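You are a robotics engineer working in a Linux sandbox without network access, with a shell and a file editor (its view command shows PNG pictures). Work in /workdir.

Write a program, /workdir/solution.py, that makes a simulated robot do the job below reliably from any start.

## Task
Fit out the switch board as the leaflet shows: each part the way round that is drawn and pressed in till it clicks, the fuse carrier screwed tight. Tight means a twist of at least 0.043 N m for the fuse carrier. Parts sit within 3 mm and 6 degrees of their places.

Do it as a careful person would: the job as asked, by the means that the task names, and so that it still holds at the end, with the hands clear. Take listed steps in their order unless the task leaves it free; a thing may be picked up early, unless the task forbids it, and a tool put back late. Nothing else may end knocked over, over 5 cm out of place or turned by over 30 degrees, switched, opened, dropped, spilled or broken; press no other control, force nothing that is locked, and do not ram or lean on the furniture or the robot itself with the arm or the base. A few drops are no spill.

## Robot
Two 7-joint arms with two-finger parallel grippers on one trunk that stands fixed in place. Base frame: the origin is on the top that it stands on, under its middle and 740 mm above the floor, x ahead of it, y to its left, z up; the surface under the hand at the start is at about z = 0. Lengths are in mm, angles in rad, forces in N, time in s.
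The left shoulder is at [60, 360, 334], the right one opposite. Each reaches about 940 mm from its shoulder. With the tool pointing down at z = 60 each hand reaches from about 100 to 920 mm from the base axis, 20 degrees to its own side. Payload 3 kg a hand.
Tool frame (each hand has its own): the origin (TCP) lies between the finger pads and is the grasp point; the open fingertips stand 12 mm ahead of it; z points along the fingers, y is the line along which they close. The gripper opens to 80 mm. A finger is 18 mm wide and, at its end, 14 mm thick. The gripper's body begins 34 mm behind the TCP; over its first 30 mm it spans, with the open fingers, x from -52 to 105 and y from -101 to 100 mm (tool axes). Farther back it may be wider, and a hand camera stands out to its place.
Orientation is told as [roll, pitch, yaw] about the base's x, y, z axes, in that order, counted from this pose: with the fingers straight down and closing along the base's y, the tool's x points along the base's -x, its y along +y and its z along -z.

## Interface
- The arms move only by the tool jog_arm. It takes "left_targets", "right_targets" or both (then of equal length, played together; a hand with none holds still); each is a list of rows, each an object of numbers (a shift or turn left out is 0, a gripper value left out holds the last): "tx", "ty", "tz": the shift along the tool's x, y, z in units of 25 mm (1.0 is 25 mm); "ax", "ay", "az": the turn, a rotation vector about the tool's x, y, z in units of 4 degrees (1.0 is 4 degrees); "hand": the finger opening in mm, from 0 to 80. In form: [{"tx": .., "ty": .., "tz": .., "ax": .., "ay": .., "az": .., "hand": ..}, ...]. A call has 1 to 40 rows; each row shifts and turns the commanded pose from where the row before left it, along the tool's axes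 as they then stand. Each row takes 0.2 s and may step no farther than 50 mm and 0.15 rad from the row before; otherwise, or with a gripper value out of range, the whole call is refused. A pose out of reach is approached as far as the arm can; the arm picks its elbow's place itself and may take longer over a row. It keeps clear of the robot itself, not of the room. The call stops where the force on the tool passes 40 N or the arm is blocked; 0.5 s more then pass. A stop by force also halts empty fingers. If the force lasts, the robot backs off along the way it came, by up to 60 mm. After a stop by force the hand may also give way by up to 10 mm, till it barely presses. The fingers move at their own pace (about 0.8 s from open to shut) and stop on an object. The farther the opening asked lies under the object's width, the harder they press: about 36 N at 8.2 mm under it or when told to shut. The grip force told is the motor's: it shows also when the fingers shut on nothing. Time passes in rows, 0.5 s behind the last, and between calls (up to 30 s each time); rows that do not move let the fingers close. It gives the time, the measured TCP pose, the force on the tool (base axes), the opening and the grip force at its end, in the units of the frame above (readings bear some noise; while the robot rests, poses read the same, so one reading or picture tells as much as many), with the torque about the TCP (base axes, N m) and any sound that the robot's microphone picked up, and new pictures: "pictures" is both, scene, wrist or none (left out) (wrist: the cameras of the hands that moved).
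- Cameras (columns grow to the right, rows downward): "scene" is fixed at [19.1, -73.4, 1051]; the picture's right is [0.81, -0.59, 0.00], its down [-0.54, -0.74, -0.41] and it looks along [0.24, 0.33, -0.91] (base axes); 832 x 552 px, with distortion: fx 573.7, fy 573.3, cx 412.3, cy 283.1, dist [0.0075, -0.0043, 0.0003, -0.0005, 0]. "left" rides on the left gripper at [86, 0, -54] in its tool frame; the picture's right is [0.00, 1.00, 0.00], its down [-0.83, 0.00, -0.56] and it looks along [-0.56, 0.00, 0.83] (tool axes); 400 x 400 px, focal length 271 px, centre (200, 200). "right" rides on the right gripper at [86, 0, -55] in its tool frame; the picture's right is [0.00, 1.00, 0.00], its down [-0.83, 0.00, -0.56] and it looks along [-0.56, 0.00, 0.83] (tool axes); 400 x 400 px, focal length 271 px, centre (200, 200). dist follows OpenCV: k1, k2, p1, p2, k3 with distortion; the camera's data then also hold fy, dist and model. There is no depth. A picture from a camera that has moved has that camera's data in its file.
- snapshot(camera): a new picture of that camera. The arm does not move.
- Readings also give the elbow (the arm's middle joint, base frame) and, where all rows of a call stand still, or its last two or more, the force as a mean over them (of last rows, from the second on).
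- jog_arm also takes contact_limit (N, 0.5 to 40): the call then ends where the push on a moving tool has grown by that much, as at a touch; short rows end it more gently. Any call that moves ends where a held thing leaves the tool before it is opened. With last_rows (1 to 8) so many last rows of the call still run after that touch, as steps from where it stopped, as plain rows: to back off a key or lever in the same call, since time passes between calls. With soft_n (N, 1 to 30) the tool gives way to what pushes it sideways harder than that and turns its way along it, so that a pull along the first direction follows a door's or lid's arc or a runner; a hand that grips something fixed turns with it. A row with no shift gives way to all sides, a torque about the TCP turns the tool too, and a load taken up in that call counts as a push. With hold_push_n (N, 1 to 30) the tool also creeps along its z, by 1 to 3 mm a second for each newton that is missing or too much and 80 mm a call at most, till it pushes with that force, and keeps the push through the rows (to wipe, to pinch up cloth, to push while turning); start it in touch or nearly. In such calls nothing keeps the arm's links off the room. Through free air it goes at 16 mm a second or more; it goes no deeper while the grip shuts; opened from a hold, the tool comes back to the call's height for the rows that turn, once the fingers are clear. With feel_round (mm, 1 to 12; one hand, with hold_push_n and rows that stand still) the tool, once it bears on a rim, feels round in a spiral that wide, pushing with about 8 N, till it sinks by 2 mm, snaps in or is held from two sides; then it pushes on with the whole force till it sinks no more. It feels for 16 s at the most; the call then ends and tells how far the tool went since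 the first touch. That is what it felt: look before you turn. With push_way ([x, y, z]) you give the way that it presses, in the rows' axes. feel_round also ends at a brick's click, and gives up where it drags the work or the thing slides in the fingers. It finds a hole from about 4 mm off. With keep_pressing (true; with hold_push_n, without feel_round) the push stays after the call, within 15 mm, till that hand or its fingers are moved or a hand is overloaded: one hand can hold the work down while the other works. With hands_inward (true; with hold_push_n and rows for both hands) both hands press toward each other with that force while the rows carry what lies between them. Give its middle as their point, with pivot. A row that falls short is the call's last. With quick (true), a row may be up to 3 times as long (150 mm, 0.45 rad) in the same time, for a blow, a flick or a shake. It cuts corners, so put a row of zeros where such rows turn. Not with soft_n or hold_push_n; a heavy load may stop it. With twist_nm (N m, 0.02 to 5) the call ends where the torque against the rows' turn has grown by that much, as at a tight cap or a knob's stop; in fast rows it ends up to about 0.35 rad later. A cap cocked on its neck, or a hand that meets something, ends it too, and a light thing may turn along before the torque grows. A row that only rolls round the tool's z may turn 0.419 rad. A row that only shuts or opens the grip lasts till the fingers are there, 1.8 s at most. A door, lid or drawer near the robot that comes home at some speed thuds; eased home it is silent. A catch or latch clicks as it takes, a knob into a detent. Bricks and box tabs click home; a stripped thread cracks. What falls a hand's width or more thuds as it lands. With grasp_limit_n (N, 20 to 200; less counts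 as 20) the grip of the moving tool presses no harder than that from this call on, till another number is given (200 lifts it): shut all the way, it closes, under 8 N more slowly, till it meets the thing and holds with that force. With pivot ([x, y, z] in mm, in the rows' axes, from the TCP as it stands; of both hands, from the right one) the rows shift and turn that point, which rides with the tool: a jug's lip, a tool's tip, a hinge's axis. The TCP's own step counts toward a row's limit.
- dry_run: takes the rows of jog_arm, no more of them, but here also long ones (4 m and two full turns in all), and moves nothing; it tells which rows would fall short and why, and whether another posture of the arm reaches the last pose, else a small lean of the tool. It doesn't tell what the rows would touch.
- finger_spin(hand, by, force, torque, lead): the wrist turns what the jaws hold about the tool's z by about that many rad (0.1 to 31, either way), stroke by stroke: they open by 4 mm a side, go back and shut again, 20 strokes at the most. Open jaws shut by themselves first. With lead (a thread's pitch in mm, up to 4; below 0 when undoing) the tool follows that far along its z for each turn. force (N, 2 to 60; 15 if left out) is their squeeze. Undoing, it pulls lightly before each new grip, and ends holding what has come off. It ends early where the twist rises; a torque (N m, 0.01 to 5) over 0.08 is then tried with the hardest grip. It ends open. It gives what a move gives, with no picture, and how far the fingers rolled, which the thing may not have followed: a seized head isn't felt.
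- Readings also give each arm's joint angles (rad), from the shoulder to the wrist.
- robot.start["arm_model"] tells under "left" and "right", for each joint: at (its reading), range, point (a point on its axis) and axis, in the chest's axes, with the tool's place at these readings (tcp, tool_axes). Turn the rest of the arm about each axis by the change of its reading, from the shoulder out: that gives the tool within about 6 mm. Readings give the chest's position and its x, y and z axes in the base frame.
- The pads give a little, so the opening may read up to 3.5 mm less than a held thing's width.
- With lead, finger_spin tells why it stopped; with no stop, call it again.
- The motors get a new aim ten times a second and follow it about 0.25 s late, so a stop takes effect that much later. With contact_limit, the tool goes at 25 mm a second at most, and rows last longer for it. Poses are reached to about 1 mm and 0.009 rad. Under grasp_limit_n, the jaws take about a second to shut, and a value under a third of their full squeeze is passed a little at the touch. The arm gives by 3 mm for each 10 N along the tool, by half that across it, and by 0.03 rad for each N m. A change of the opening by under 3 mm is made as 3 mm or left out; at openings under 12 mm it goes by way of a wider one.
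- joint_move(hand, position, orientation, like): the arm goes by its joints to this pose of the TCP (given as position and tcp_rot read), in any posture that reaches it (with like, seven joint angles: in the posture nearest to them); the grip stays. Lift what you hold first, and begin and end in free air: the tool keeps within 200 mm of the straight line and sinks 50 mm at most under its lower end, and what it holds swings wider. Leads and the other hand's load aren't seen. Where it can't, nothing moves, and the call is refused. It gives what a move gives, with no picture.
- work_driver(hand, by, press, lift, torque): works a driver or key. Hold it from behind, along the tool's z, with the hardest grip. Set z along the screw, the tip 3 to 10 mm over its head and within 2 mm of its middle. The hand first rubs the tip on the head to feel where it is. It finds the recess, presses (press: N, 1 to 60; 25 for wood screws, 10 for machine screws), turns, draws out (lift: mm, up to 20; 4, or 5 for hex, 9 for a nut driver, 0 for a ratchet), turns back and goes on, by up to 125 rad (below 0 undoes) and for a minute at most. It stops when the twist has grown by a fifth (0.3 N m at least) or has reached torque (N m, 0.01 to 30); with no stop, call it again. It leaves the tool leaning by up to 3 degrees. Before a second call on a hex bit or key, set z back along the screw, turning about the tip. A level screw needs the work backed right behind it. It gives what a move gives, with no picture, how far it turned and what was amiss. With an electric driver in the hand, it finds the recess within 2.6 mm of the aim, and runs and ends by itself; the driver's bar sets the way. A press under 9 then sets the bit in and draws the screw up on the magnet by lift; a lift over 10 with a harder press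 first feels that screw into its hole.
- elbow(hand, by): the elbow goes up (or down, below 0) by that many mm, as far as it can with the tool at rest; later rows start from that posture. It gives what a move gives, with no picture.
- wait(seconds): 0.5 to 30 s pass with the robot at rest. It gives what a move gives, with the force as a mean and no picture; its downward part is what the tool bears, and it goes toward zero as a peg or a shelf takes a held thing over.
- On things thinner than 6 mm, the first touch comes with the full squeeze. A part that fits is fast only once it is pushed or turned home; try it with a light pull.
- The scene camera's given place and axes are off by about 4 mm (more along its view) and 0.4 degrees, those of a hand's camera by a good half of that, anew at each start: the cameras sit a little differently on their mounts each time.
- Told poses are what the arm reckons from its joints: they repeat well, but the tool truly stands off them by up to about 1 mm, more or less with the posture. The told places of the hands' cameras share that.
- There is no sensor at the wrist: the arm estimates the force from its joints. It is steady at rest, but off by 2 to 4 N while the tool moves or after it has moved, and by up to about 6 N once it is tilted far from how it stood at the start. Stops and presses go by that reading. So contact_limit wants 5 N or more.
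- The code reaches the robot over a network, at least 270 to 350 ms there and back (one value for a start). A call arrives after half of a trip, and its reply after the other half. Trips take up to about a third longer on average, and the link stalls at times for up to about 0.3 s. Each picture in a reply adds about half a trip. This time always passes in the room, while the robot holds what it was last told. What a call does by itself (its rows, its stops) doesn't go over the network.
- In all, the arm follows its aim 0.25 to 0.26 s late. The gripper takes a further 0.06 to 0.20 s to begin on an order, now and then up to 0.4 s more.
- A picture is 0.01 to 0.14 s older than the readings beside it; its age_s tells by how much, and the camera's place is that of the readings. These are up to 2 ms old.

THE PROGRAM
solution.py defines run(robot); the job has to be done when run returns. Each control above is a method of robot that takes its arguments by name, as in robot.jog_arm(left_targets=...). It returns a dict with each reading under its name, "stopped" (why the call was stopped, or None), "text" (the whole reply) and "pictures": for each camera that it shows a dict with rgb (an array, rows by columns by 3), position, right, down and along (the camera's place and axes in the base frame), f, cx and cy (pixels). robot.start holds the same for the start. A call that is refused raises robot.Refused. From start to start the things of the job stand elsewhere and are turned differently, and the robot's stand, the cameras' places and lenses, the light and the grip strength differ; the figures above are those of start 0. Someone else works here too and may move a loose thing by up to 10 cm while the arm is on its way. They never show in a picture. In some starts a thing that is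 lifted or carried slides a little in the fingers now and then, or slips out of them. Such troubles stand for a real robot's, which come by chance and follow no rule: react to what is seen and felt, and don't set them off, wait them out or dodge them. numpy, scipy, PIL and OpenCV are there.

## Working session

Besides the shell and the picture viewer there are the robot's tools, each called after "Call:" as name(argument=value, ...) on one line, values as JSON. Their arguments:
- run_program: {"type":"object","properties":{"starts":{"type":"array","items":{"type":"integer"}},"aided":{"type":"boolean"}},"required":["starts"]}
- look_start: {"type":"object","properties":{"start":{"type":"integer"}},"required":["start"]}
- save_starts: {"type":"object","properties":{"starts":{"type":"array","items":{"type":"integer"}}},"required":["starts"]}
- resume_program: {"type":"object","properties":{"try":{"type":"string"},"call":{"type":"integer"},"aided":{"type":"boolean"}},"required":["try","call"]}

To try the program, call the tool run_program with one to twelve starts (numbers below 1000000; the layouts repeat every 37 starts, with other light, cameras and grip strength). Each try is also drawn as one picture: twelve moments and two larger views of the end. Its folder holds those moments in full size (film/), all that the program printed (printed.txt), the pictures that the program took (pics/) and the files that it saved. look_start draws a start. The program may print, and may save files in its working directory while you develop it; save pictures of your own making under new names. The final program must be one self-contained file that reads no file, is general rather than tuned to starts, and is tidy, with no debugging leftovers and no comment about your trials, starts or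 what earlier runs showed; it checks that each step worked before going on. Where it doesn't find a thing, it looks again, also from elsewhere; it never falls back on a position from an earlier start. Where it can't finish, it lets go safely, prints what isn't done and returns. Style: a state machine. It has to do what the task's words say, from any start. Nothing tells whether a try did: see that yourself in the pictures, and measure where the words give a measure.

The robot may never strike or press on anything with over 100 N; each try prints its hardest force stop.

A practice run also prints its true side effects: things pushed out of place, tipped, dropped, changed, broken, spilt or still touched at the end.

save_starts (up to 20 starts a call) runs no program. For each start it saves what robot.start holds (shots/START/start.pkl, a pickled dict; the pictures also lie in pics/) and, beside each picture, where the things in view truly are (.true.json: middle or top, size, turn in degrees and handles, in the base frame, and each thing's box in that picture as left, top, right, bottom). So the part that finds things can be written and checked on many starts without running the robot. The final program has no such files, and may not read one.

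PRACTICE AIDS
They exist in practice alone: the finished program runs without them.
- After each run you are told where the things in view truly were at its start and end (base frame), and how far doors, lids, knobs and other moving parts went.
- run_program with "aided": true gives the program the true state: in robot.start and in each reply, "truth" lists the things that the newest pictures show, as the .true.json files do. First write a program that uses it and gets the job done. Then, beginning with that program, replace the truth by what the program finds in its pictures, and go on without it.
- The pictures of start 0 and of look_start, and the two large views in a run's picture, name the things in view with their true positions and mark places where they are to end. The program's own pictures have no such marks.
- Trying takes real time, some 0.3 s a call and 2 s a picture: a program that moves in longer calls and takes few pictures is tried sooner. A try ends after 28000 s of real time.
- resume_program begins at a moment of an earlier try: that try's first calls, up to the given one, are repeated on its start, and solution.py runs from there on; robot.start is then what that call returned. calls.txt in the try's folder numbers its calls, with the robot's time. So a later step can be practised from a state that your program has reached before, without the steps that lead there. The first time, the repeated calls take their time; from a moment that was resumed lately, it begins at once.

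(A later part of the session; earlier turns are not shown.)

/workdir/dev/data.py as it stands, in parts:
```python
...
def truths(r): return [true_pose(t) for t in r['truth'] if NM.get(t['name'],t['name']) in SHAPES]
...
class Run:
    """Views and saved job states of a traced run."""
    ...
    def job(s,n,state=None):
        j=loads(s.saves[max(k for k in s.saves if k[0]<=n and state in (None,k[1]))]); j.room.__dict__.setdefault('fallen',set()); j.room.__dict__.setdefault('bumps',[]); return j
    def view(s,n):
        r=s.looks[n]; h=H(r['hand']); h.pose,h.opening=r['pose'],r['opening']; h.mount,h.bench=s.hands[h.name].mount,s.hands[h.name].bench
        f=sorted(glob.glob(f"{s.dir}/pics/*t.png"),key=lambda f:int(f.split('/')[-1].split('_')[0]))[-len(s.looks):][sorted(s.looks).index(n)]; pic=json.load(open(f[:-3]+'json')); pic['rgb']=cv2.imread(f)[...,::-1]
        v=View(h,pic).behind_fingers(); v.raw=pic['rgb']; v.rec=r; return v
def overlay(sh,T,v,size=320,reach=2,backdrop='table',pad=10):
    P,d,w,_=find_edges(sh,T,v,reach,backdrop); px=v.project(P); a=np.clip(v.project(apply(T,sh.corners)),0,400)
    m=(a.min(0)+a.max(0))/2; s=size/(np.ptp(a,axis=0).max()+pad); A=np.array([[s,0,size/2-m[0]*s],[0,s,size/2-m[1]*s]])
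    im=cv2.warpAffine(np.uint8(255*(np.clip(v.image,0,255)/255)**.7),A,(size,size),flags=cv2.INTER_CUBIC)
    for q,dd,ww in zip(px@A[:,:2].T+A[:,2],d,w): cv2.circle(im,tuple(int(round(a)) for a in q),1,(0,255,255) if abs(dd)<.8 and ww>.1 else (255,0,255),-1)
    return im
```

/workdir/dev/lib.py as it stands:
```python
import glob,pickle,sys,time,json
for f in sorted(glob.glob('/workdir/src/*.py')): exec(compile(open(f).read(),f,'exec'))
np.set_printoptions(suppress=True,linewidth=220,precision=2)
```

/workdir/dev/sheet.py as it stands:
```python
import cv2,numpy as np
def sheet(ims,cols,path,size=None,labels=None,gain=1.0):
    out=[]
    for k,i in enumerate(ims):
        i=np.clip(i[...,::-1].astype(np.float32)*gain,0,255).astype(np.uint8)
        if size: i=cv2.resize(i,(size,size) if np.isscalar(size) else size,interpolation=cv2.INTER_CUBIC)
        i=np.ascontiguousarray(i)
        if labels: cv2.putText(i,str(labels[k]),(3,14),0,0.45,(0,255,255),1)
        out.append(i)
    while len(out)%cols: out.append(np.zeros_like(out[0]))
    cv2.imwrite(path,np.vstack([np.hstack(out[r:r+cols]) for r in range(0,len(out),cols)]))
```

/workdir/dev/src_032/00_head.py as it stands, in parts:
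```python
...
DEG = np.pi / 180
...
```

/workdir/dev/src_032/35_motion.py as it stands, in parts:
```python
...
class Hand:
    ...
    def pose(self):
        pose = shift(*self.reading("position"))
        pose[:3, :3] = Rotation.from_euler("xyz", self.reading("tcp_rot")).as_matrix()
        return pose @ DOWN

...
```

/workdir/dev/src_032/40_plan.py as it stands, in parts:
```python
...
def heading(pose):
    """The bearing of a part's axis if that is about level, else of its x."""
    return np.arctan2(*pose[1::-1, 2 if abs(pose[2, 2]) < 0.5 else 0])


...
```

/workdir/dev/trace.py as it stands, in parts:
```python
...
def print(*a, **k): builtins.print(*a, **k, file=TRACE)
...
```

Call:
run_program(starts=[50,52,53,92,93,96], aided=true)

```text
start 50: the program ran to its end; ended at 1694 s after 796 calls; force stops 0; side effects: none; picture: runs/032_start50/film.png
truly, at the start (base frame, mm): wooden back box middle [357.0, 197.0, 25.0], turned 90.0 degrees; grid plate middle [423.0, 430.0, 8.0], turned -93.0 degrees; white switch middle [436.0, 0.0, 11.0], turned 164.0 degrees; white switch middle [172.0, 253.0, 11.0], turned 135.0 degrees; white switch middle [357.0, -95.0, 11.0], turned 171.0 degrees; white switch middle [100.0, -6.0, 11.0], turned -157.0 degrees; fan regulator middle [486.0, 229.0, 22.0], turned -68.0 degrees; socket module middle [86.0, 150.0, 16.0], turned -139.0 degrees; red switch middle [250.0, 11.0, 11.0], turned -115.0 degrees; pilot lamp middle [555.0, -63.0, 11.0], turned -141.0 degrees; fuse holder middle [487.0, 152.0, 11.0], turned -72.0 degrees; charging port middle [198.0, -81.0, 11.0], turned -96.0 degrees; fuse carrier middle [206.0, 139.0, 8.0], turned -78.0 degrees; regulator knob middle [141.0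, 512.0, 8.0], turned 121.0 degrees; drive middle [382.0, 695.0, 58.0], turned -180.0 degrees; fuse stand middle [263.0, 485.0, 12.0], turned -90.0 degrees
truly, at the end (base frame, mm): wooden back box middle [318.0, 228.0, 25.0], turned 90.0 degrees; grid plate middle [318.0, 228.0, 50.0], turned 90.0 degrees; white switch middle [281.0, 193.0, 55.0], turned 90.0 degrees; white switch middle [281.0, 217.0, 54.0], turned 90.0 degrees; white switch middle [281.0, 170.0, 55.0], turned 91.0 degrees; white switch middle [281.0, 240.0, 55.0], turned 90.0 degrees; fan regulator middle [281.0, 275.0, 58.0], turned 90.0 degrees; socket module middle [355.0, 181.0, 52.0], turned 90.0 degrees; red switch middle [355.0, 217.0, 54.0], turned 90.0 degrees; pilot lamp middle [355.0, 240.0, 54.0], turned 90.0 degrees; fuse holder middle [355.0, 264.0, 52.0], turned 90.0 degrees; charging port middle [355.0, 287.0, 53.0], turned 90.0 degrees; fuse carrier middle [355.0, 264.0, 66.0], turned -101.0 degrees; regulator knob middle [281.0, 275.0, 77.0], turned 16.0 degrees; drive middle [382.0, 695.0, 58.0], turned -180.0 degrees; wireless adaptor middle [276.0, 695.0, 28.0], turned -90.0 degrees
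END #796 1694s fitted 13 cpu 193

start 52: the program ran to its end; ended at 1449 s after 702 calls; force stops 0; side effects: none; picture: runs/032_start52/film.png
truly, at the start (base frame, mm): wooden back box middle [240.0, 342.0, 25.0], turned -92.0 degrees; grid plate middle [392.0, 567.0, 8.0], turned -83.0 degrees; white switch middle [412.0, 400.0, 11.0], turned 51.0 degrees; white switch middle [137.0, 80.0, 11.0], turned -58.0 degrees; white switch middle [517.0, 52.0, 11.0], turned -177.0 degrees; white switch middle [285.0, 97.0, 11.0], turned 152.0 degrees; fan regulator middle [487.0, 187.0, 22.0], turned 33.0 degrees; socket module middle [484.0, 287.0, 16.0], turned 162.0 degrees; red switch middle [415.0, 84.0, 11.0], turned -18.0 degrees; pilot lamp middle [253.0, 196.0, 11.0], turned 33.0 degrees; fuse holder middle [414.0, 216.0, 16.0], turned -128.0 degrees; charging port middle [182.0, 201.0, 11.0], turned 13.0 degrees; fuse carrier middle [169.0, 577.0, 8.0], turned -89.0 degrees; regulator knob middle [513.0, 418.0, 8.0], turned -122.0 degrees; key chart middle [587.0, -310.0, 133.0], turned -90.0 degrees; fuse stand middle [263.0, 585.0, 12.0], turned -90.0 degrees
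truly, at the end (base frame, mm): wooden back box middle [399.0, 39.0, 25.0], turned -90.0 degrees; grid plate middle [399.0, 39.0, 50.0], turned 90.0 degrees; white switch middle [362.0, -19.0, 54.0], turned 90.0 degrees; white switch middle [363.0, 51.0, 55.0], turned 90.0 degrees; white switch middle [362.0, 4.0, 55.0], turned 90.0 degrees; white switch middle [362.0, 28.0, 55.0], turned 90.0 degrees; fan regulator middle [363.0, 86.0, 58.0], turned 89.0 degrees; socket module middle [436.0, -8.0, 52.0], turned 90.0 degrees; red switch middle [436.0, 27.0, 55.0], turned 90.0 degrees; pilot lamp middle [437.0, 51.0, 54.0], turned -90.0 degrees; fuse holder middle [437.0, 74.0, 53.0], turned 90.0 degrees; charging port middle [437.0, 98.0, 52.0], turned -90.0 degrees; fuse carrier middle [437.0, 74.0, 67.0], turned -91.0 degrees; regulator knob middle [363.0, 86.0, 77.0], turned 161.0 degrees; fuse stand middle [263.0, 585.0, 12.0], turned -90.0 degrees; key chart middle [587.0, -310.0, 133.0], turned -90.0 degrees
END #702 1449s fitted 13 cpu 113

start 53: the program ran to its end; ended at 1762 s after 713 calls; force stops 9, the hardest at 58 N; side effects: none; picture: runs/032_start53/film.png
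truly, at the start (base frame, mm): wooden back box middle [378.0, 323.0, 25.0], turned -92.0 degrees; grid plate middle [450.0, 547.0, 8.0], turned -88.0 degrees; white switch middle [201.0, 235.0, 11.0], turned -111.0 degrees; white switch middle [345.0, 24.0, 11.0], turned 6.0 degrees; white switch middle [229.0, 317.0, 11.0], turned 7.0 degrees; white switch middle [61.0, 100.0, 11.0], turned -84.0 degrees; fan regulator middle [434.0, 143.0, 22.0], turned -93.0 degrees; socket module middle [333.0, 109.0, 16.0], turned -140.0 degrees; red switch middle [260.0, 74.0, 11.0], turned 21.0 degrees; pilot lamp middle [149.0, 87.0, 11.0], turned -85.0 degrees; fuse holder middle [505.0, 256.0, 11.0], turned 101.0 degrees; charging port middle [166.0, 155.0, 11.0], turned -26.0 degrees; fuse carrier middle [230.0, 646.0, 8.0], turned -8.0 degrees; fuse stand middle [263.0, 585.0, 12.0], turned -90.0 degrees; leaflet middle [648.0, 362.0, 133.0], turned -90.0 degrees; drive middle [382.0, 795.0, 58.0], turned -180.0 degrees
truly, at the end (base frame, mm): wooden back box middle [452.0, 287.0, 25.0], turned -179.0 degrees; grid plate middle [452.0, 287.0, 50.0], turned -179.0 degrees; white switch middle [465.0, 252.0, 66.0], turned -179.0 degrees; white switch middle [512.0, 251.0, 55.0], turned -179.0 degrees; white switch middle [488.0, 250.0, 55.0], turned -179.0 degrees; white switch middle [508.0, 21.0, 18.0], turned 154.0 degrees; fan regulator middle [434.0, 144.0, 22.0], turned -93.0 degrees; socket module middle [333.0, 109.0, 16.0], turned -140.0 degrees; red switch middle [260.0, 74.0, 11.0], turned 21.0 degrees; pilot lamp middle [149.0, 87.0, 11.0], turned -85.0 degrees; fuse holder middle [429.0, -81.0, 11.0], turned 100.0 degrees; charging port middle [166.0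, 155.0, 11.0], turned -26.0 degrees; fuse carrier middle [230.0, 646.0, 8.0], turned -8.0 degrees; regulator knob middle [234.0, 470.0, 8.0], turned -168.0 degrees; fuse stand middle [263.0, 585.0, 12.0], turned -90.0 degrees; key chart middle [587.0, -310.0, 133.0], turned -90.0 degrees
END #712 1762s fitted 3 cpu 338

start 92: the program ran to its end; ended at 1479 s after 698 calls; force stops 0; side effects: none; picture: runs/032_start92/film.png
truly, at the start (base frame, mm): wooden back box middle [354.0, 451.0, 25.0], turned -90.0 degrees; grid plate middle [391.0, 677.0, 8.0], turned -85.0 degrees; white switch middle [479.0, 383.0, 11.0], turned -179.0 degrees; white switch middle [310.0, 213.0, 11.0], turned 54.0 degrees; white switch middle [396.0, 177.0, 11.0], turned -19.0 degrees; white switch middle [466.0, 309.0, 11.0], turned 104.0 degrees; fan regulator middle [515.0, 79.0, 22.0], turned 158.0 degrees; socket module middle [487.0, 178.0, 16.0], turned 96.0 degrees; red switch middle [219.0, 246.0, 11.0], turned 52.0 degrees; pilot lamp middle [250.0, 82.0, 11.0], turned -164.0 degrees; fuse holder middle [315.0, 299.0, 11.0], turned -107.0 degrees; charging port middle [317.0, 130.0, 11.0], turned 136.0 degrees; fuse carrier middle [186.0, 612.0, 8.0], turned -176.0 degrees; regulator knob middle [201.0, 673.0, 8.0], turned -145.0 degrees; fuse stand middle [263.0, 685.0, 12.0], turned -90.0 degrees; key chart middle [587.0, -210.0, 133.0], turned -90.0 degrees
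truly, at the end (base frame, mm): wooden back box middle [452.0, 131.0, 25.0], turned -135.0 degrees; grid plate middle [452.0, 131.0, 50.0], turned -135.0 degrees; white switch middle [519.0, 147.0, 55.0], turned -134.0 degrees; white switch middle [486.0, 113.0, 55.0], turned -135.0 degrees; white switch middle [470.0, 97.0, 54.0], turned -135.0 degrees; white switch middle [503.0, 130.0, 55.0], turned -134.0 degrees; fan regulator middle [445.0, 72.0, 58.0], turned -135.0 degrees; socket module middle [458.0, 191.0, 52.0], turned -135.0 degrees; red switch middle [434.0, 165.0, 54.0], turned -135.0 degrees; pilot lamp middle [417.0, 149.0, 54.0], turned -135.0 degrees; fuse holder middle [401.0, 132.0, 53.0], turned -135.0 degrees; charging port middle [384.0, 115.0, 53.0], turned -135.0 degrees; fuse carrier middle [401.0, 132.0, 67.0], turned 110.0 degrees; regulator knob middle [445.0, 72.0, 77.0], turned -5.0 degrees; fuse stand middle [263.0, 685.0, 12.0], turned -90.0 degrees
END #695 1479s fitted 13 cpu 173

start 93: the program ran to its end; ended at 922 s after 491 calls; force stops 17, the hardest at 58 N; side effects: none; picture: runs/032_start93/film.png
truly, at the start (base frame, mm): wooden back box middle [358.0, 430.0, 25.0], turned -90.0 degrees; grid plate middle [422.0, 646.0, 8.0], turned -87.0 degrees; white switch middle [487.0, 482.0, 11.0], turned 30.0 degrees; white switch middle [213.0, 530.0, 11.0], turned 91.0 degrees; white switch middle [433.0, 141.0, 11.0], turned 162.0 degrees; white switch middle [529.0, 106.0, 11.0], turned 167.0 degrees; fan regulator middle [360.0, 254.0, 22.0], turned 97.0 degrees; socket module middle [288.0, 265.0, 16.0], turned -166.0 degrees; red switch middle [158.0, 255.0, 11.0], turned -14.0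 degrees; pilot lamp middle [368.0, 113.0, 11.0], turned 158.0 degrees; fuse holder middle [179.0, 418.0, 11.0], turned -161.0 degrees; charging port middle [196.0, 69.0, 11.0], turned -21.0 degrees; fuse carrier middle [99.0, 690.0, 8.0], turned -20.0 degrees; regulator knob middle [306.0, 754.0, 8.0], turned -1.0 degrees; key chart middle [587.0, -210.0, 133.0], turned -90.0 degrees; fuse stand middle [263.0, 685.0, 12.0], turned -90.0 degrees
truly, at the end (base frame, mm): wooden back box middle [451.0, 129.0, 25.0], turned -134.0 degrees; grid plate middle [438.0, 115.0, 55.0], turned 46.0 degrees; white switch middle [487.0, 482.0, 11.0], turned 30.0 degrees; white switch middle [213.0, 530.0, 11.0], turned 91.0 degrees; white switch middle [371.0, 99.0, 68.0], turned 46.0 degrees; white switch middle [280.0, 70.0, 11.0], turned -162.0 degrees; fan regulator middle [360.0, 254.0, 22.0], turned 97.0 degrees; socket module middle [288.0, 265.0, 16.0], turned -166.0 degrees; red switch middle [158.0, 255.0, 11.0], turned -14.0 degrees; pilot lamp middle [430.0, -70.0, 11.0], turned 157.0 degrees; fuse holder middle [179.0, 418.0, 11.0], turned -161.0 degrees; charging port middle [196.0, 69.0, 11.0], turned -21.0 degrees; fuse carrier middle [99.0, 690.0, 8.0], turned -20.0 degrees; regulator knob middle [306.0, 754.0, 8.0], turned -1.0 degrees; fuse stand middle [263.0, 685.0, 12.0], turned -90.0 degrees
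END #491 922s fitted 1 cpu 135

start 96: the program ran to its end; ended at 1294 s after 647 calls; force stops 0; side effects: none; picture: runs/032_start96/film.png
truly, at the start (base frame, mm): wooden back box middle [278.0, 101.0, 25.0], turned -87.0 degrees; grid plate middle [366.0, 428.0, 8.0], turned -91.0 degrees; white switch middle [410.0, -234.0, 11.0], turned 144.0 degrees; white switch middle [199.0, -218.0, 11.0], turned 85.0 degrees; white switch middle [110.0, 215.0, 11.0], turned 157.0 degrees; white switch middle [519.0, -104.0, 11.0], turned 5.0 degrees; fan regulator middle [183.0, -135.0, 22.0], turned 170.0 degrees; socket module middle [432.0, 22.0, 16.0], turned 9.0 degrees; red switch middle [269.0, -203.0, 11.0], turned -126.0 degrees; pilot lamp middle [127.0, 61.0, 11.0], turned -1.0 degrees; fuse holder middle [438.0, -49.0, 11.0], turned -179.0 degrees; charging port middle [290.0, -95.0, 11.0], turned -147.0 degrees; fuse carrier middle [222.0, 308.0, 8.0], turned -47.0 degrees; regulator knob middle [431.0, 211.0, 8.0], turned 46.0 degrees; leaflet middle [595.0, 157.0, 133.0], turned -89.0 degrees; drive middle [332.0, 595.0, 58.0], turned -180.0 degrees
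truly, at the end (base frame, mm): wooden back box middle [278.0, 102.0, 25.0], turned -87.0 degrees; grid plate middle [278.0, 102.0, 50.0], turned -87.0 degrees; white switch middle [314.0, 139.0, 54.0], turned -87.0 degrees; white switch middle [316.0, 93.0, 54.0], turned -87.0 degrees; white switch middle [313.0, 163.0, 55.0], turned -87.0 degrees; white switch middle [315.0, 116.0, 55.0], turned -87.0 degrees; fan regulator middle [317.0, 57.0, 58.0], turned -87.0 degrees; socket module middle [239.0, 148.0, 52.0], turned -87.0 degrees; red switch middle [241.0, 112.0, 55.0], turned -88.0 degrees; pilot lamp middle [242.0, 89.0, 53.0], turned -88.0 degrees; fuse holder middle [243.0, 65.0, 53.0], turned -87.0 degrees; charging port middle [244.0, 42.0, 53.0], turned -87.0 degrees; fuse carrier middle [243.0, 65.0, 66.0], turned 141.0 degrees; regulator knob middle [317.0, 57.0, 77.0], turned 91.0 degrees; drive middle [332.0, 595.0, 58.0], turned -180.0 degrees; drive middle [332.0, 695.0, 58.0], turned -180.0 degrees
END #646 1294s fitted 13 cpu 73
```

```bash
cd /workdir; python3 dev/show.py 032 | grep -v "Not done" | cut -c1-150 | awk '/^==/{n=0} n++<26'; python3 dev/show.py 032_start93 100 200 -v | cut -c1-200 | grep -A32 "INSERT grid" | head -60
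```

```text
== 032_start50
  Ri Su Fe Se Fe Se Fe Se Fe
#80  #80 jog_arm stopped in row 5 (left hand): the held thing left the tool; the commanded pose is now the {} F [-1.2, -1.1, 1.0] w 0.0
#80 FETCH: the white switch slipped out of the fingers
  Re Lo Fe Se Fe Se Fe
#133  #133 jog_arm stopped in row 5 (right hand): the held thing left the tool; the commanded pose is now the {} F [0.3, -2.0, -0.1] w 9.0
#133 FETCH: the grid plate slipped out of the fingers
  Re Lo Fe In Ve:plat Fe Ha In Ve:swit Fe Ha In Ve:swit Fe Ha In Ve:swit Fe Se Fe
#314  #314 jog_arm stopped in row 5 (left hand): the held thing left the tool; the commanded pose is now the {} F [0.7, -0.4, -0.4] w 0.0
#314 FETCH: the white switch slipped out of the fingers
  Re Lo Fe Ha In Ve:swit Fe Se Fe In Ve:regu Fe Se Fe In
#437  pressed [ 0.59 -0.24 -0.46 -0.01 0.01 -0. ]
  Ve:sock Fe Ha
#465  #465 POSTURE [-0.46 0.21 1.2 2.49 1.47 0.39 -2.25] [-0.386, 0.684, 1.292, 2.608, -1.197, 0.745, -3.089]
#465  #465 joint_move stopped (left hand): the held thing left the tool; the commanded pose is now the measured {} F [1.1, -1.1, 1.7] w 0.0
#465 HAND_OVER: the red switch slipped out of the fingers
  Re Lo Fe Ha In Ve:swit Fe Ha In Ve:lamp Fe Se Fe
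#590  #590 jog_arm stopped in row 5 (left hand): the held thing left the tool; the commanded pose is now the {} F [1.2, -0.2, -0.1] w 0.0
#590 FETCH: the fuse holder slipped out of the fingers
  Re Lo Fe Ha In Ve:hold Fe Ha In Ve:port Fe Se Fe Ha In
#742  felt [ 1.26 -0.87 -1.13 -0. -0.02 0. ]
  Sc Ve:carr Fe Se Fe In Ve:knob Fi
#794 END #796 1694s fitted 13 cpu 193
== 032_start52
  Ri Su Fe Se Fe Se Fe In Ve:plat Fe Ha In Ve:swit Fe Se Fe Ha In Ve:swit Fe Se Fe Ha In Ve:swit Fe Se Fe Ha In Ve:swit Fe In
#308  pressed [ 0.26 -0.04 -0.03 0.01 0. 0. ]
  Ve:regu Fe In Ve:sock Fe Se Fe Ha In
#395  #395 follow board False [0.49] [0. 0. 0.] 0.0 
#395 INSERT: the board is not where it was
  Re Lo In Ve:swit Fe Se Fe Ha In Ve:lamp Fe
#486  #486 jog_arm stopped in row 5 (right hand): the held thing left the tool; the commanded pose is now the {} F [1.1, 1.1, -0.5] w 17.3
#486 FETCH: the fuse holder slipped out of the fingers
  Re Lo Fe Se Fe Ha Se Fe In Ve:hold Fe Ha In
#593  felt [-0.08 0.94 8.15 0. -0.03 -0.01]
#593  pressed [-0.09 0.51 2.65 0.01 -0.03 -0.01]
  Ve:port Pr Ve:port Fe Ha In Sc Ve:carr Fe
#663  #663 follow knob False [ 0.23 -0.95 0.23] [0. 0. 0.] 0.0 
#663 FETCH: the knob is not where it was
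  Re Lo Fe In
#692  felt [ 3.35 -0.34 -3.06 -0. 0.01 -0.01]
  Ve:knob Fi
#700 END #702 1449s fitted 13 cpu 113
== 032_start53
  Ri Su Fe Se Fe Se Fe Se Fe In Ve:plat Fe Ha In Ve:swit Fe Ha In Ve:swit Fe Se Fe Ha In
#227  #227 jog_arm stopped in row 6 (right hand): the held thing left the tool; the commanded pose is now the {} F [0.1, 1.0, 1.7] w 13.9
#227 INSERT: the white switch slipped out of the fingers
  Re Lo Fe
#243  #243 jog_arm stopped in row 1 (right hand): the force on the tool passed its limit at 58 N (the reading {} F [-0.7, 1.7, 1.4] w 35.8
  Se Lo
#250 CHOOSE: no white switch is in sight
  Re Su Fe
#290  #290 jog_arm stopped in row 1 (right hand): the force on the tool passed its limit at 40 N (the reading {} F [-2.0, -0.1, 2.4] w 23.7
#290 FETCH: the fingers met 24 mm where the white switch has 52
  Re Lo Fe
#307  #307 jog_arm stopped in row 1 (left hand): the force on the tool passed its limit at 49 N (the readings {} F [-0.3, -3.8, 3.0] w 33.9
  Se Lo
#314 CHOOSE: no white switch is in sight
  Re Su Fe
#345 FETCH: the fingers met 24 mm where the white switch has 52
  Re Su Fe
#389  #389 jog_arm stopped in row 1 (right hand): the force on the tool passed its limit at 40 N (the reading {} F [-1.3, 0.7, 1.0] w 32.6
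  Se Lo Fe Se Fe Ha In
#450 INSERT: the right hand touched something on its way to the seat
  Re Lo In
#461 INSERT: the right hand touched something on its way to the seat
  Re Lo In
#471  #471 POSTURE [ 0.41 0.94 0.79 1.39 -0.68 1.1 -1.84] [0.497, 0.836, 0.658, 1.489, -0.469, 1.012, -1.566]
#471  #471 joint_move stopped (right hand): the held thing left the tool; the commanded pose is now the measured {} F [-0.6, 0.9, -0.7] w 0.0
== 032_start92
  Ri Su Fe Se Fe Se Fe Fe Se Fe Se Fe Se Fe In Ve:plat Fe Ha In Ve:swit Fe Ha In Ve:swit Fe Se Fe Ha In Ve:swit Fe Se Fe Ha In Ve:swit Fe Se Fe In
#371  pressed [-0.04 0.07 0.49 0. 0.01 0. ]
  Ve:regu Fe In Ve:sock Fe Se Fe Ha In
#458  pressed [ 0.3 0.06 0.59 -0.01 -0.01 -0. ]
  Ve:swit Pr Ve:swit Fe Ha In Ve:lamp Fe Ha In Ve:hold Fe Ha In Ve:port Fe Ha In Sc Ve:carr Fe
#660  #660 follow knob False [ 0.21 -0.17 0.22] [0. 0. 0.] 0.0 
#660 FETCH: the knob is not where it was
  Re Lo
#667  #667 follow knob False [ 0.23 -0.55 0.22] [0. 0. 0.] 0.0 
  Fe In Ve:knob Fi
#693 END #695 1479s fitted 13 cpu 173
== 032_start93
  Ri Su Fe Se Fe Se Fe Se Fe Se Fe Fe In
#101  #101 follow back box False [0.47] [0. 0. 0.] 0.0 
#101 INSERT: the board is not where it was
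  Re Lo In
#123  felt [ 1.79 -1.37 1.83 0. -0.01 0.01]
#123  pressed [ 3.25 -2.01 1.82 -0. -0. 0.03]
  Ve:plat
#132  #132 follow board False [0.2] [0. 0. 0.] 0.0 
#132 VERIFY: the board is not where it was
  Re Lo
#141  #141 follow board False [0.31] [0. 0. 0.] 0.0 
  Ve:plat Pr
#146  pressed again 0.8335320298649123
  Ve:plat Pr
#160  pressed again 1.0353368427391842
  Ve:plat Pr
#174  pressed again 1.0067291403534426
  Ve:plat Pr
#188  pressed again 1.057851674800446
  Ve:plat Pr
#202  pressed again 1.0848246327153674
  Ve:plat Pr
#216  pressed again 0.6517041384099116
  Ve:plat Fe Ha In
#261  pressed [ 0.97 0.27 6.32 -0.01 -0.01 -0. ]
== 032_start96
  Ri Su Fe Se Fe In Ve:plat Fe Ha In Ve:swit Fe Ha
#130  #130 POSTURE [-0.46 0.21 1.2 2.49 1.47 0.39 -2.25] [1.026, 0.663, 0.005, 1.773, -0.026, 0.651, 0.342]
#130  #130 joint_move stopped (left hand): the held thing left the tool; the commanded pose is now the measured {} F [0.6, 0.4, -0.1] w 0.0
#130 HAND_OVER: the white switch slipped out of the fingers
  Re Lo Fe Ha In Ve:swit Fe Se Fe Ha In Ve:swit Fe Se Fe Ha In Ve:swit Fe In Ve:regu Fe In Ve:sock Fe Ha In
#382  felt [-0.31 -1.4 13.57 -0.01 0.01 0.01]
  Ve:swit Fe Se Fe
#425  #425 jog_arm stopped in row 5 (left hand): the held thing left the tool; the commanded pose is now the {} F [1.5, 0.6, 0.3] w 7.4
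#425 FETCH: the pilot lamp slipped out of the fingers
  Re Lo Fe Ha In Ve:lamp Fe Ha In Ve:hold Fe Ha In Ve:port Fe Ha In Sc Ve:carr Fe Fe In Ve:knob Fi
#645 END #646 1294s fitted 13 cpu 73
#110 335s INSERT grid plate
 #114 grip [0.59] [ 0.28 0.21 -0.16] [-0.07 -0.23 0.04]
 #116 grip [0.6] [-0.37 -0.25 0.37] [ 0.05 0.02 -0.02]
 #118 jog_arm stopped in row 4 (left hand): the force on the tool changed by as much as was asked; the c {} F [-0.9, 1.3, -0.2] w 33.0
 entered [ 0.02 -0.27 6.22 -0. 0.01 -0. ]
 nudged [-0.29 -0.33 5.12 -0. -0. -0. ]
 #123 jog_arm None {'the left tool went since the first touch': [-0.6, -2.0, -2.3]} F [0.0, 6.7, 7.9] w 33.0
 felt [ 1.79 -1.37 1.83 0. -0.01 0.01]
 pressed [ 3.25 -2.01 1.82 -0. -0. 0.03]
#131 387s VERIFY grid plate
 #132 follow board False [0.2] [0. 0. 0.] 0.0 
VERIFY: the board is not where it was
#132 387s RECOVER grid plate
#132 387s LOOK_AROUND grid plate
 #141 follow board False [0.31] [0. 0. 0.] 0.0 
 things fan regulator 360,253; socket 287,264; fuse holder 179,416; fuse stand 262,684; white switch 212,529; red switch 158,253; charging port 196,68; white switch 486,482; knob 306,754; fu
#141 407s VERIFY grid plate
 #143 follow board True [0.86] [ 1.74 1.45 -0.14] 0.5 
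 seen 0.9824868651488616 [ 0.02 0. 0.03 0. 0. -0. ] False
#143 414s PRESS grid plate
 #146 jog_arm stopped in row 5 (right hand): the force on the tool changed by as much as was asked; the {} F [1.7, 2.3, -0.7] w 0.0
 pressed again 0.8335320298649123
#157 434s VERIFY grid plate
 #158 follow board True [0.85] [ 0.46 1. -0.19] 0.2 
 seen 0.9540983606557377 [ 0.02 -0.01 0. 0. 0. 0. ] False
#158 434s PRESS grid plate
 #160 jog_arm stopped in row 6 (right hand): the force on the tool changed by as much as was asked; the {} F [-0.1, 1.0, -1.3] w 0.0
 pressed again 1.0353368427391842
#171 454s VERIFY grid plate
 #172 follow board True [0.86] [0.17 0.53 0.13] 0.1 
 seen 0.9688524590163935 [ 0.01 0.01 0.01 -0. 0. -0. ] False
#172 454s PRESS grid plate
 #174 jog_arm stopped in row 5 (right hand): the force on the tool changed by as much as was asked; the {} F [0.2, -0.3, -0.1] w 0.0
```

```bash
cd /workdir && grep -h "pressed again" runs/0{26,27,28,29,30,31,32}*/trace.txt | awk '{printf "%.1f%s ", $3, $4}'; echo; python3 dev/show.py 032_start93 76 114 -v | cut -c1-330; python3 dev/show.py 032_start53 220 312 -v | sed 's/things.*\(white switch[^;]*ASKEW[^;]*\).*/things \1/' | cut -c1-170
```

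```text
1.4snap 2.7snap 1.6snap 1.6snap 2.0snap 1.4snap 0.6snap 1.0snap 1.8snap 1.0snap 1.5snap 0.5snap 3.3snap 0.9snap 0.8snap 0.8 1.0 1.0 1.1 1.1 0.7 6.8 6.6 6.6 13.6 6.6 6.3 6.7 6.4 6.4 6.3 6.4 6.9 6.4 6.6 
== 032_start93
 #77 follow back box True [0.78] [ 0.64 -0.19 -0.02] 0.0 
#80 250s SET_DOWN grid plate
 way 0.2 grid plate [422. 646. 8.] left INSERT tilt 0 w 33.6 cpu 5.7
#86 272s FETCH grid plate
 #90 follow grid plate True [0.46] [-6.24 6.24 0.38] 0.1 
 way 0.1 grid plate [416. 652. 8.] left INSERT tilt 0 w 33.6 cpu 5.6
#91 287s FETCH grid plate
 #93 follow grid plate True [0.55] [-0.03 0.45 -0.02] 0.1 
 #95 follow grid plate True [0.51] [ 0.09 -0.01 -0.21] 0.0 
#98 304s INSERT grid plate
 #101 grip [0.59] [-0.37 -0.21 -0.62] [ 0.02 0.11 -0.07]
 #101 follow back box False [0.47] [0. 0. 0.] 0.0 
INSERT: the board is not where it was
#101 310s RECOVER grid plate
#101 310s LOOK_AROUND grid plate
 things fan regulator 360,253; socket 287,264; fuse holder 179,416; fuse stand 262,684; white switch 212,529; red switch 158,253; charging port 196,68; white switch 486,482; knob 306,754; fu
#110 335s INSERT grid plate
 #114 grip [0.59] [ 0.28 0.21 -0.16] [-0.07 -0.23 0.04]
== 032_start53
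 #222 grip [ 0.83 -0.44] [ 0.12 -0.31 -0.35] [ 0.06 -0.22 0.16]
 fits [ 0.76 0.81 0.76 0.83 -0.44]
#222 511s INSERT white switch
 #226 grip [ 0.18 0.69 -0.58] [ 1.02 -0.11 4.91] [-0.12 2.89 0.27]
 #226 follow board True [0.82] [-0.44 0.36 0.12] 0.0 
 #227 jog_arm stopped in row 6 (right hand): the held thing left the tool; the commanded pose is now the {} F [0.1, 1.0, 1.7] w 13.9
INSERT: the white switch slipped out of the fingers
#227 524s RECOVER white switch
#227 524s LOOK_AROUND white switch
 things fan regulator 435,143; socket 333,109; fuse stand 262,584; charging port 165,155; pilot lamp 149,86; red switch 260,74; white switch 61,99; knob 233,469; fuse car
 way 16.6 white switch [461. 234. 66.] right SET_DOWN tilt 0 w 52.0 cpu 2.0
#236 542s FETCH white switch
 #243 jog_arm stopped in row 1 (right hand): the force on the tool passed its limit at 58 N (the reading {} F [-0.7, 1.7, 1.4] w 35.8
#244 571s SET_DOWN white switch
 #246 grip [0.08 0.15 0.06] [0. 0. 0.] [-0. 0. -0.]
#250 586s LOOK_AROUND white switch
 things fan regulator 435,143; socket 333,109; fuse stand 262,584; charging port 165,155; pilot lamp 149,86; red switch 260,74; white switch 61,99; knob 233,469; fuse car
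CHOOSE: no white switch is in sight
#256 600s RECOVER white switch
#256 600s SURVEY white switch
 things fan regulator 434,143; socket 334,109; fuse stand 263,584; charging port 166,154; pilot lamp 149,86; red switch 260,73; white switch 62,99; knob 234,469; fuse car
 way 16.6 white switch [461. 236. 67.] right SET_DOWN tilt 0 w 52.0 cpu 2.0
#280 654s FETCH white switch
 #290 jog_arm stopped in row 1 (right hand): the force on the tool passed its limit at 40 N (the reading {} F [-2.0, -0.1, 2.4] w 23.7
FETCH: the fingers met 24 mm where the white switch has 52
#291 704s RECOVER white switch
#292 706s LOOK_AROUND white switch
 things fan regulator 434,143; socket 334,109; fuse stand 263,584; charging port 166,154; pilot lamp 149,86; red switch 260,73; white switch 62,99; knob 234,469; fuse car
 way 16.8 white switch [461. 236. 67.] left SET_DOWN tilt 0 w 52.0 cpu 2.6
#300 723s FETCH white switch
 #307 jog_arm stopped in row 1 (left hand): the force on the tool passed its limit at 49 N (the readings {} F [-0.3, -3.8, 3.0] w 33.9
#308 740s SET_DOWN white switch
 #310 grip [0.05 0.14 0.02] [0. 0. 0.] [ 0. 0. -0.]
```

```bash
cd /workdir && cat > dev/t37.py <<'E'
exec(open('dev/data.py').read())
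ims=[];lab=[]
R=Run('032_start93')
for n in sorted(R.looks):
    if 99<n<160:
        v=R.view(n); j=R.job(n+(1 if n in(109,110) else 0)); b=j.room.base
        T=dict(truths(v.rec)); print(n,b.kind,b.pose[:3,3].round(1),round(heading(b.pose)/DEG,1),[(t['name'][:6],t['centre'],t['yaw'],t['tilt']) for t in v.rec['truth'] if t['name'] in('wooden back box','grid plate')])
        ims.append(overlay(b.shape,b.pose,v,300)); lab.append(n)
R=Run('032_start53')
for n in sorted(R.looks):
    if 225<n<243:
        v=R.view(n); j=R.job(236); t=[t for t in j.room.things if t.askew][0]
        ims.append(overlay(t.shape,t.pose,v,300,pad=70,backdrop=None)); lab.append(n)
print(t.pose)
sheet(ims,5,'/tmp/a.png',labels=lab)
E
python3 dev/t37.py
```

```text
101 back box [450.3 130.1   0. ] -135.0 [('wooden', [450.0, 130.0, 25.0], -135.0, 0), ('grid p', [467.0, 147.0, 120.0], -135.0, 0)]
106 back box [450.3 130.1   0. ] -135.0 [('wooden', [450.0, 130.0, 25.0], -135.0, 0), ('grid p', [256.0, 641.0, 444.0], -125.0, 0)]
108 back box [450.3 130.1   0. ] -135.0 [('wooden', [450.0, 130.0, 25.0], -135.0, 0), ('grid p', [256.0, 641.0, 444.0], -125.0, 0)]
110 back box [449.8 130.1   0. ] -134.7 [('wooden', [450.0, 130.0, 25.0], -135.0, 0), ('grid p', [256.0, 641.0, 444.0], -125.0, 0)]
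114 back box [449.8 130.1   0. ] -134.7 [('wooden', [450.0, 130.0, 25.0], -135.0, 0), ('grid p', [433.0, 114.0, 119.0], 45.0, 0)]
116 back box [449.8 130.1   0. ] -134.7 [('wooden', [450.0, 130.0, 25.0], -135.0, 0), ('grid p', [433.0, 114.0, 74.0], 45.0, 0)]
132 board [448.6 126.4   0. ] 46.9 [('wooden', [451.0, 129.0, 25.0], -134.0, 0), ('grid p', [432.0, 109.0, 55.0], 47.0, 3)]
134 board [448.6 126.4   0. ] 46.9 [('wooden', [451.0, 129.0, 25.0], -134.0, 0), ('grid p', [432.0, 109.0, 55.0], 47.0, 3)]
138 board [448.6 126.4   0. ] 46.9 [('wooden', [451.0, 129.0, 25.0], -134.0, 0), ('grid p', [432.0, 109.0, 55.0], 47.0, 3)]
141 board [429.  105.7   5.1] 46.5 [('wooden', [451.0, 129.0, 25.0], -134.0, 0), ('grid p', [432.0, 109.0, 55.0], 47.0, 3)]
143 board [430.8 107.2   5. ] 46.6 [('wooden', [451.0, 129.0, 25.0], -134.0, 0), ('grid p', [432.0, 109.0, 55.0], 47.0, 3)]
158 board [431.2 108.2   4.8] 46.5 [('wooden', [451.0, 129.0, 25.0], -134.0, 0), ('grid p', [433.0, 110.0, 55.0], 47.0, 3)]
[[ -1.    -0.01  -0.   460.58]
 [  0.01  -0.88   0.47 235.87]
 [ -0.01   0.47   0.88  69.89]
 [  0.     0.     0.     1.  ]]
```

View /tmp/a.png

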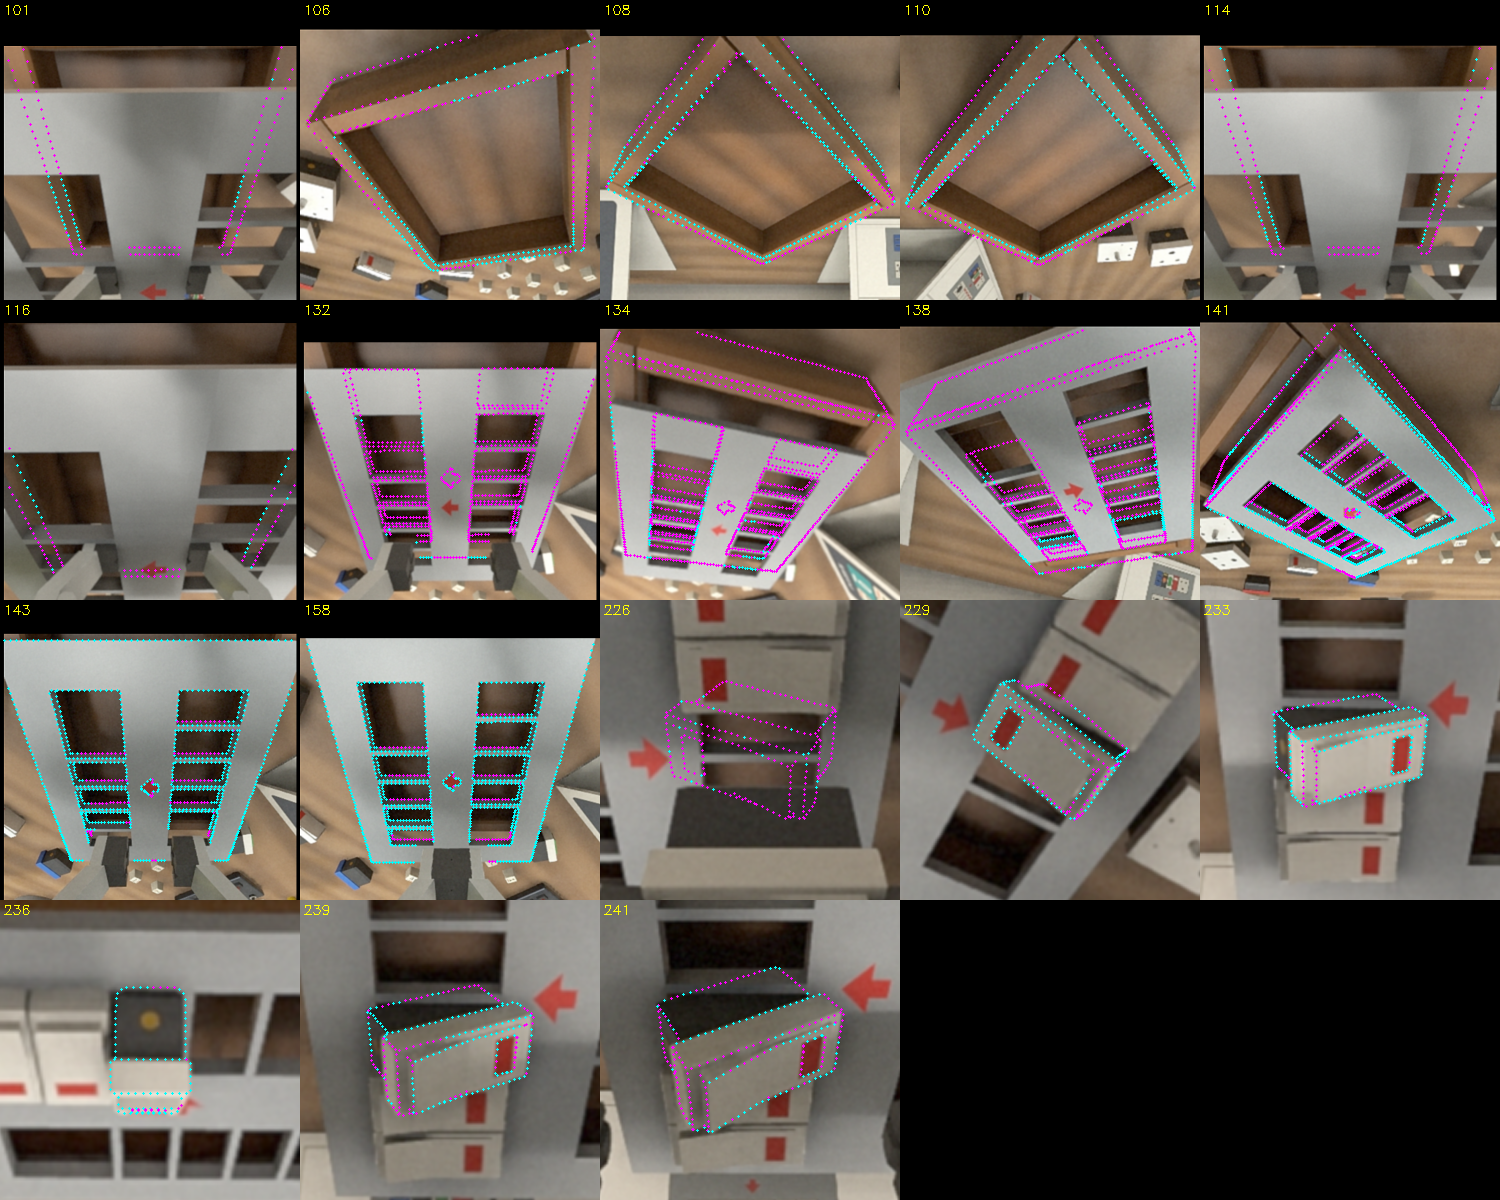

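```bash
cd /workdir && python3 - <<'E'
import re,glob,collections,numpy as np
D=collections.defaultdict(list)
for f in glob.glob('runs/0[23][0-9]_*/trace.txt'):
    if f<'runs/026': continue
    st=''; load=''
    for l in open(f):
        m=re.match(r'#\d+ \d+s (\w+) (.*)',l)
        if m: st,load=m[1],m[2]
        m=re.match(r'\s+#(\d+) follow (grid plate|board|back box|knob) (\w+) \[([^\]]*)\]',l)
        if m and st in('FETCH','INSERT','VERIFY'): D[m[2],st].append(float(m[4].split()[-1]))
        m=re.match(r'\s+#(\d+) grip \[([^\]]*)\]',l)
        if m and st=='INSERT': D['grip '+('plate' if load=='grid plate' else load if load in('knob','fuse carrier') else 'module'),st].append(max(map(float,m[2].split())))
for k,v in sorted(D.items()): v=np.sort(v); print(k,len(v),v[:9].round(2),np.percentile(v,[25,50,75]).round(2))
E
cat > dev/t38.py <<'E'
exec(open('dev/data.py').read())
ims=[];lab=[]
for name,ns in (('032_start52',(663,)),('032_start92',(660,663,665,667)),('032_start52',(395,))):
    R=Run(name)
    for n in ns:
        n=min(k for k in R.looks if k>=n); v=R.view(n); j=R.job(ns[0]-1); t=[t for t in j.room.things if t.kind==('knob' if n>400 else 'board')][0]
        print(n,t.middle,t.pose[:3,2],[(q['centre']) for q in v.rec['truth'] if 'knob' in q['name']])
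        ims.append(overlay(t.shape,t.pose,v,300,pad=50)); lab.append(n)
sheet(ims,3,'/tmp/a.png',labels=lab)
E
python3 dev/t38.py
```

```text
('back box', 'FETCH') 52 [0.55 0.56 0.6  0.61 0.62 0.63 0.65 0.65 0.66] [0.71 0.82 0.86]
('back box', 'INSERT') 35 [0.34 0.39 0.4  0.42 0.47 0.49 0.55 0.56 0.56] [0.56 0.74 0.93]
('board', 'FETCH') 2 [0.82 0.82] [0.82 0.82 0.82]
('board', 'INSERT') 609 [0.43 0.43 0.44 0.45 0.45 0.45 0.46 0.46 0.46] [0.63 0.71 0.78]
('board', 'VERIFY') 335 [0.2  0.36 0.51 0.52 0.53 0.54 0.54 0.55 0.55] [0.67 0.73 0.77]
('grid plate', 'FETCH') 113 [0.04 0.05 0.13 0.46 0.51 0.55 0.69 0.7  0.7 ] [0.74 0.76 0.77]
('grip fuse carrier', 'INSERT') 38 [0.61 0.61 0.62 0.63 0.65 0.66 0.67 0.67 0.67] [0.68 0.74 0.77]
('grip knob', 'INSERT') 60 [0.53 0.56 0.56 0.57 0.58 0.58 0.59 0.59 0.59] [0.62 0.66 0.69]
('grip module', 'INSERT') 511 [0.52 0.55 0.55 0.55 0.55 0.55 0.55 0.55 0.56] [0.63 0.68 0.72]
('grip plate', 'INSERT') 68 [0.59 0.59 0.6  0.77 0.78 0.8  0.8  0.81 0.81] [0.83 0.88 0.9 ]
('knob', 'FETCH') 76 [-0.9  -0.89 -0.88 -0.88 -0.87 -0.87 -0.85 -0.85 -0.84] [0.24 0.51 0.62]
663 [512.67 417.18   7.59] [-0.  0.  1.] [[513.0, 418.0, 8.0]]
660 [207.49 673.03  13.8 ] [0.81 0.58 0.  ] [[201.0, 673.0, 8.0]]
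663 [207.49 673.03  13.8 ] [0.81 0.58 0.  ] [[201.0, 673.0, 8.0]]
665 [207.49 673.03  13.8 ] [0.81 0.58 0.  ] [[201.0, 673.0, 8.0]]
667 [207.49 673.03  13.8 ] [0.81 0.58 0.  ] [[201.0, 673.0, 8.0]]
395 [399.56  40.98  39.59] [ 0.   -0.01  1.  ] [[513.0, 418.0, 8.0]]
```

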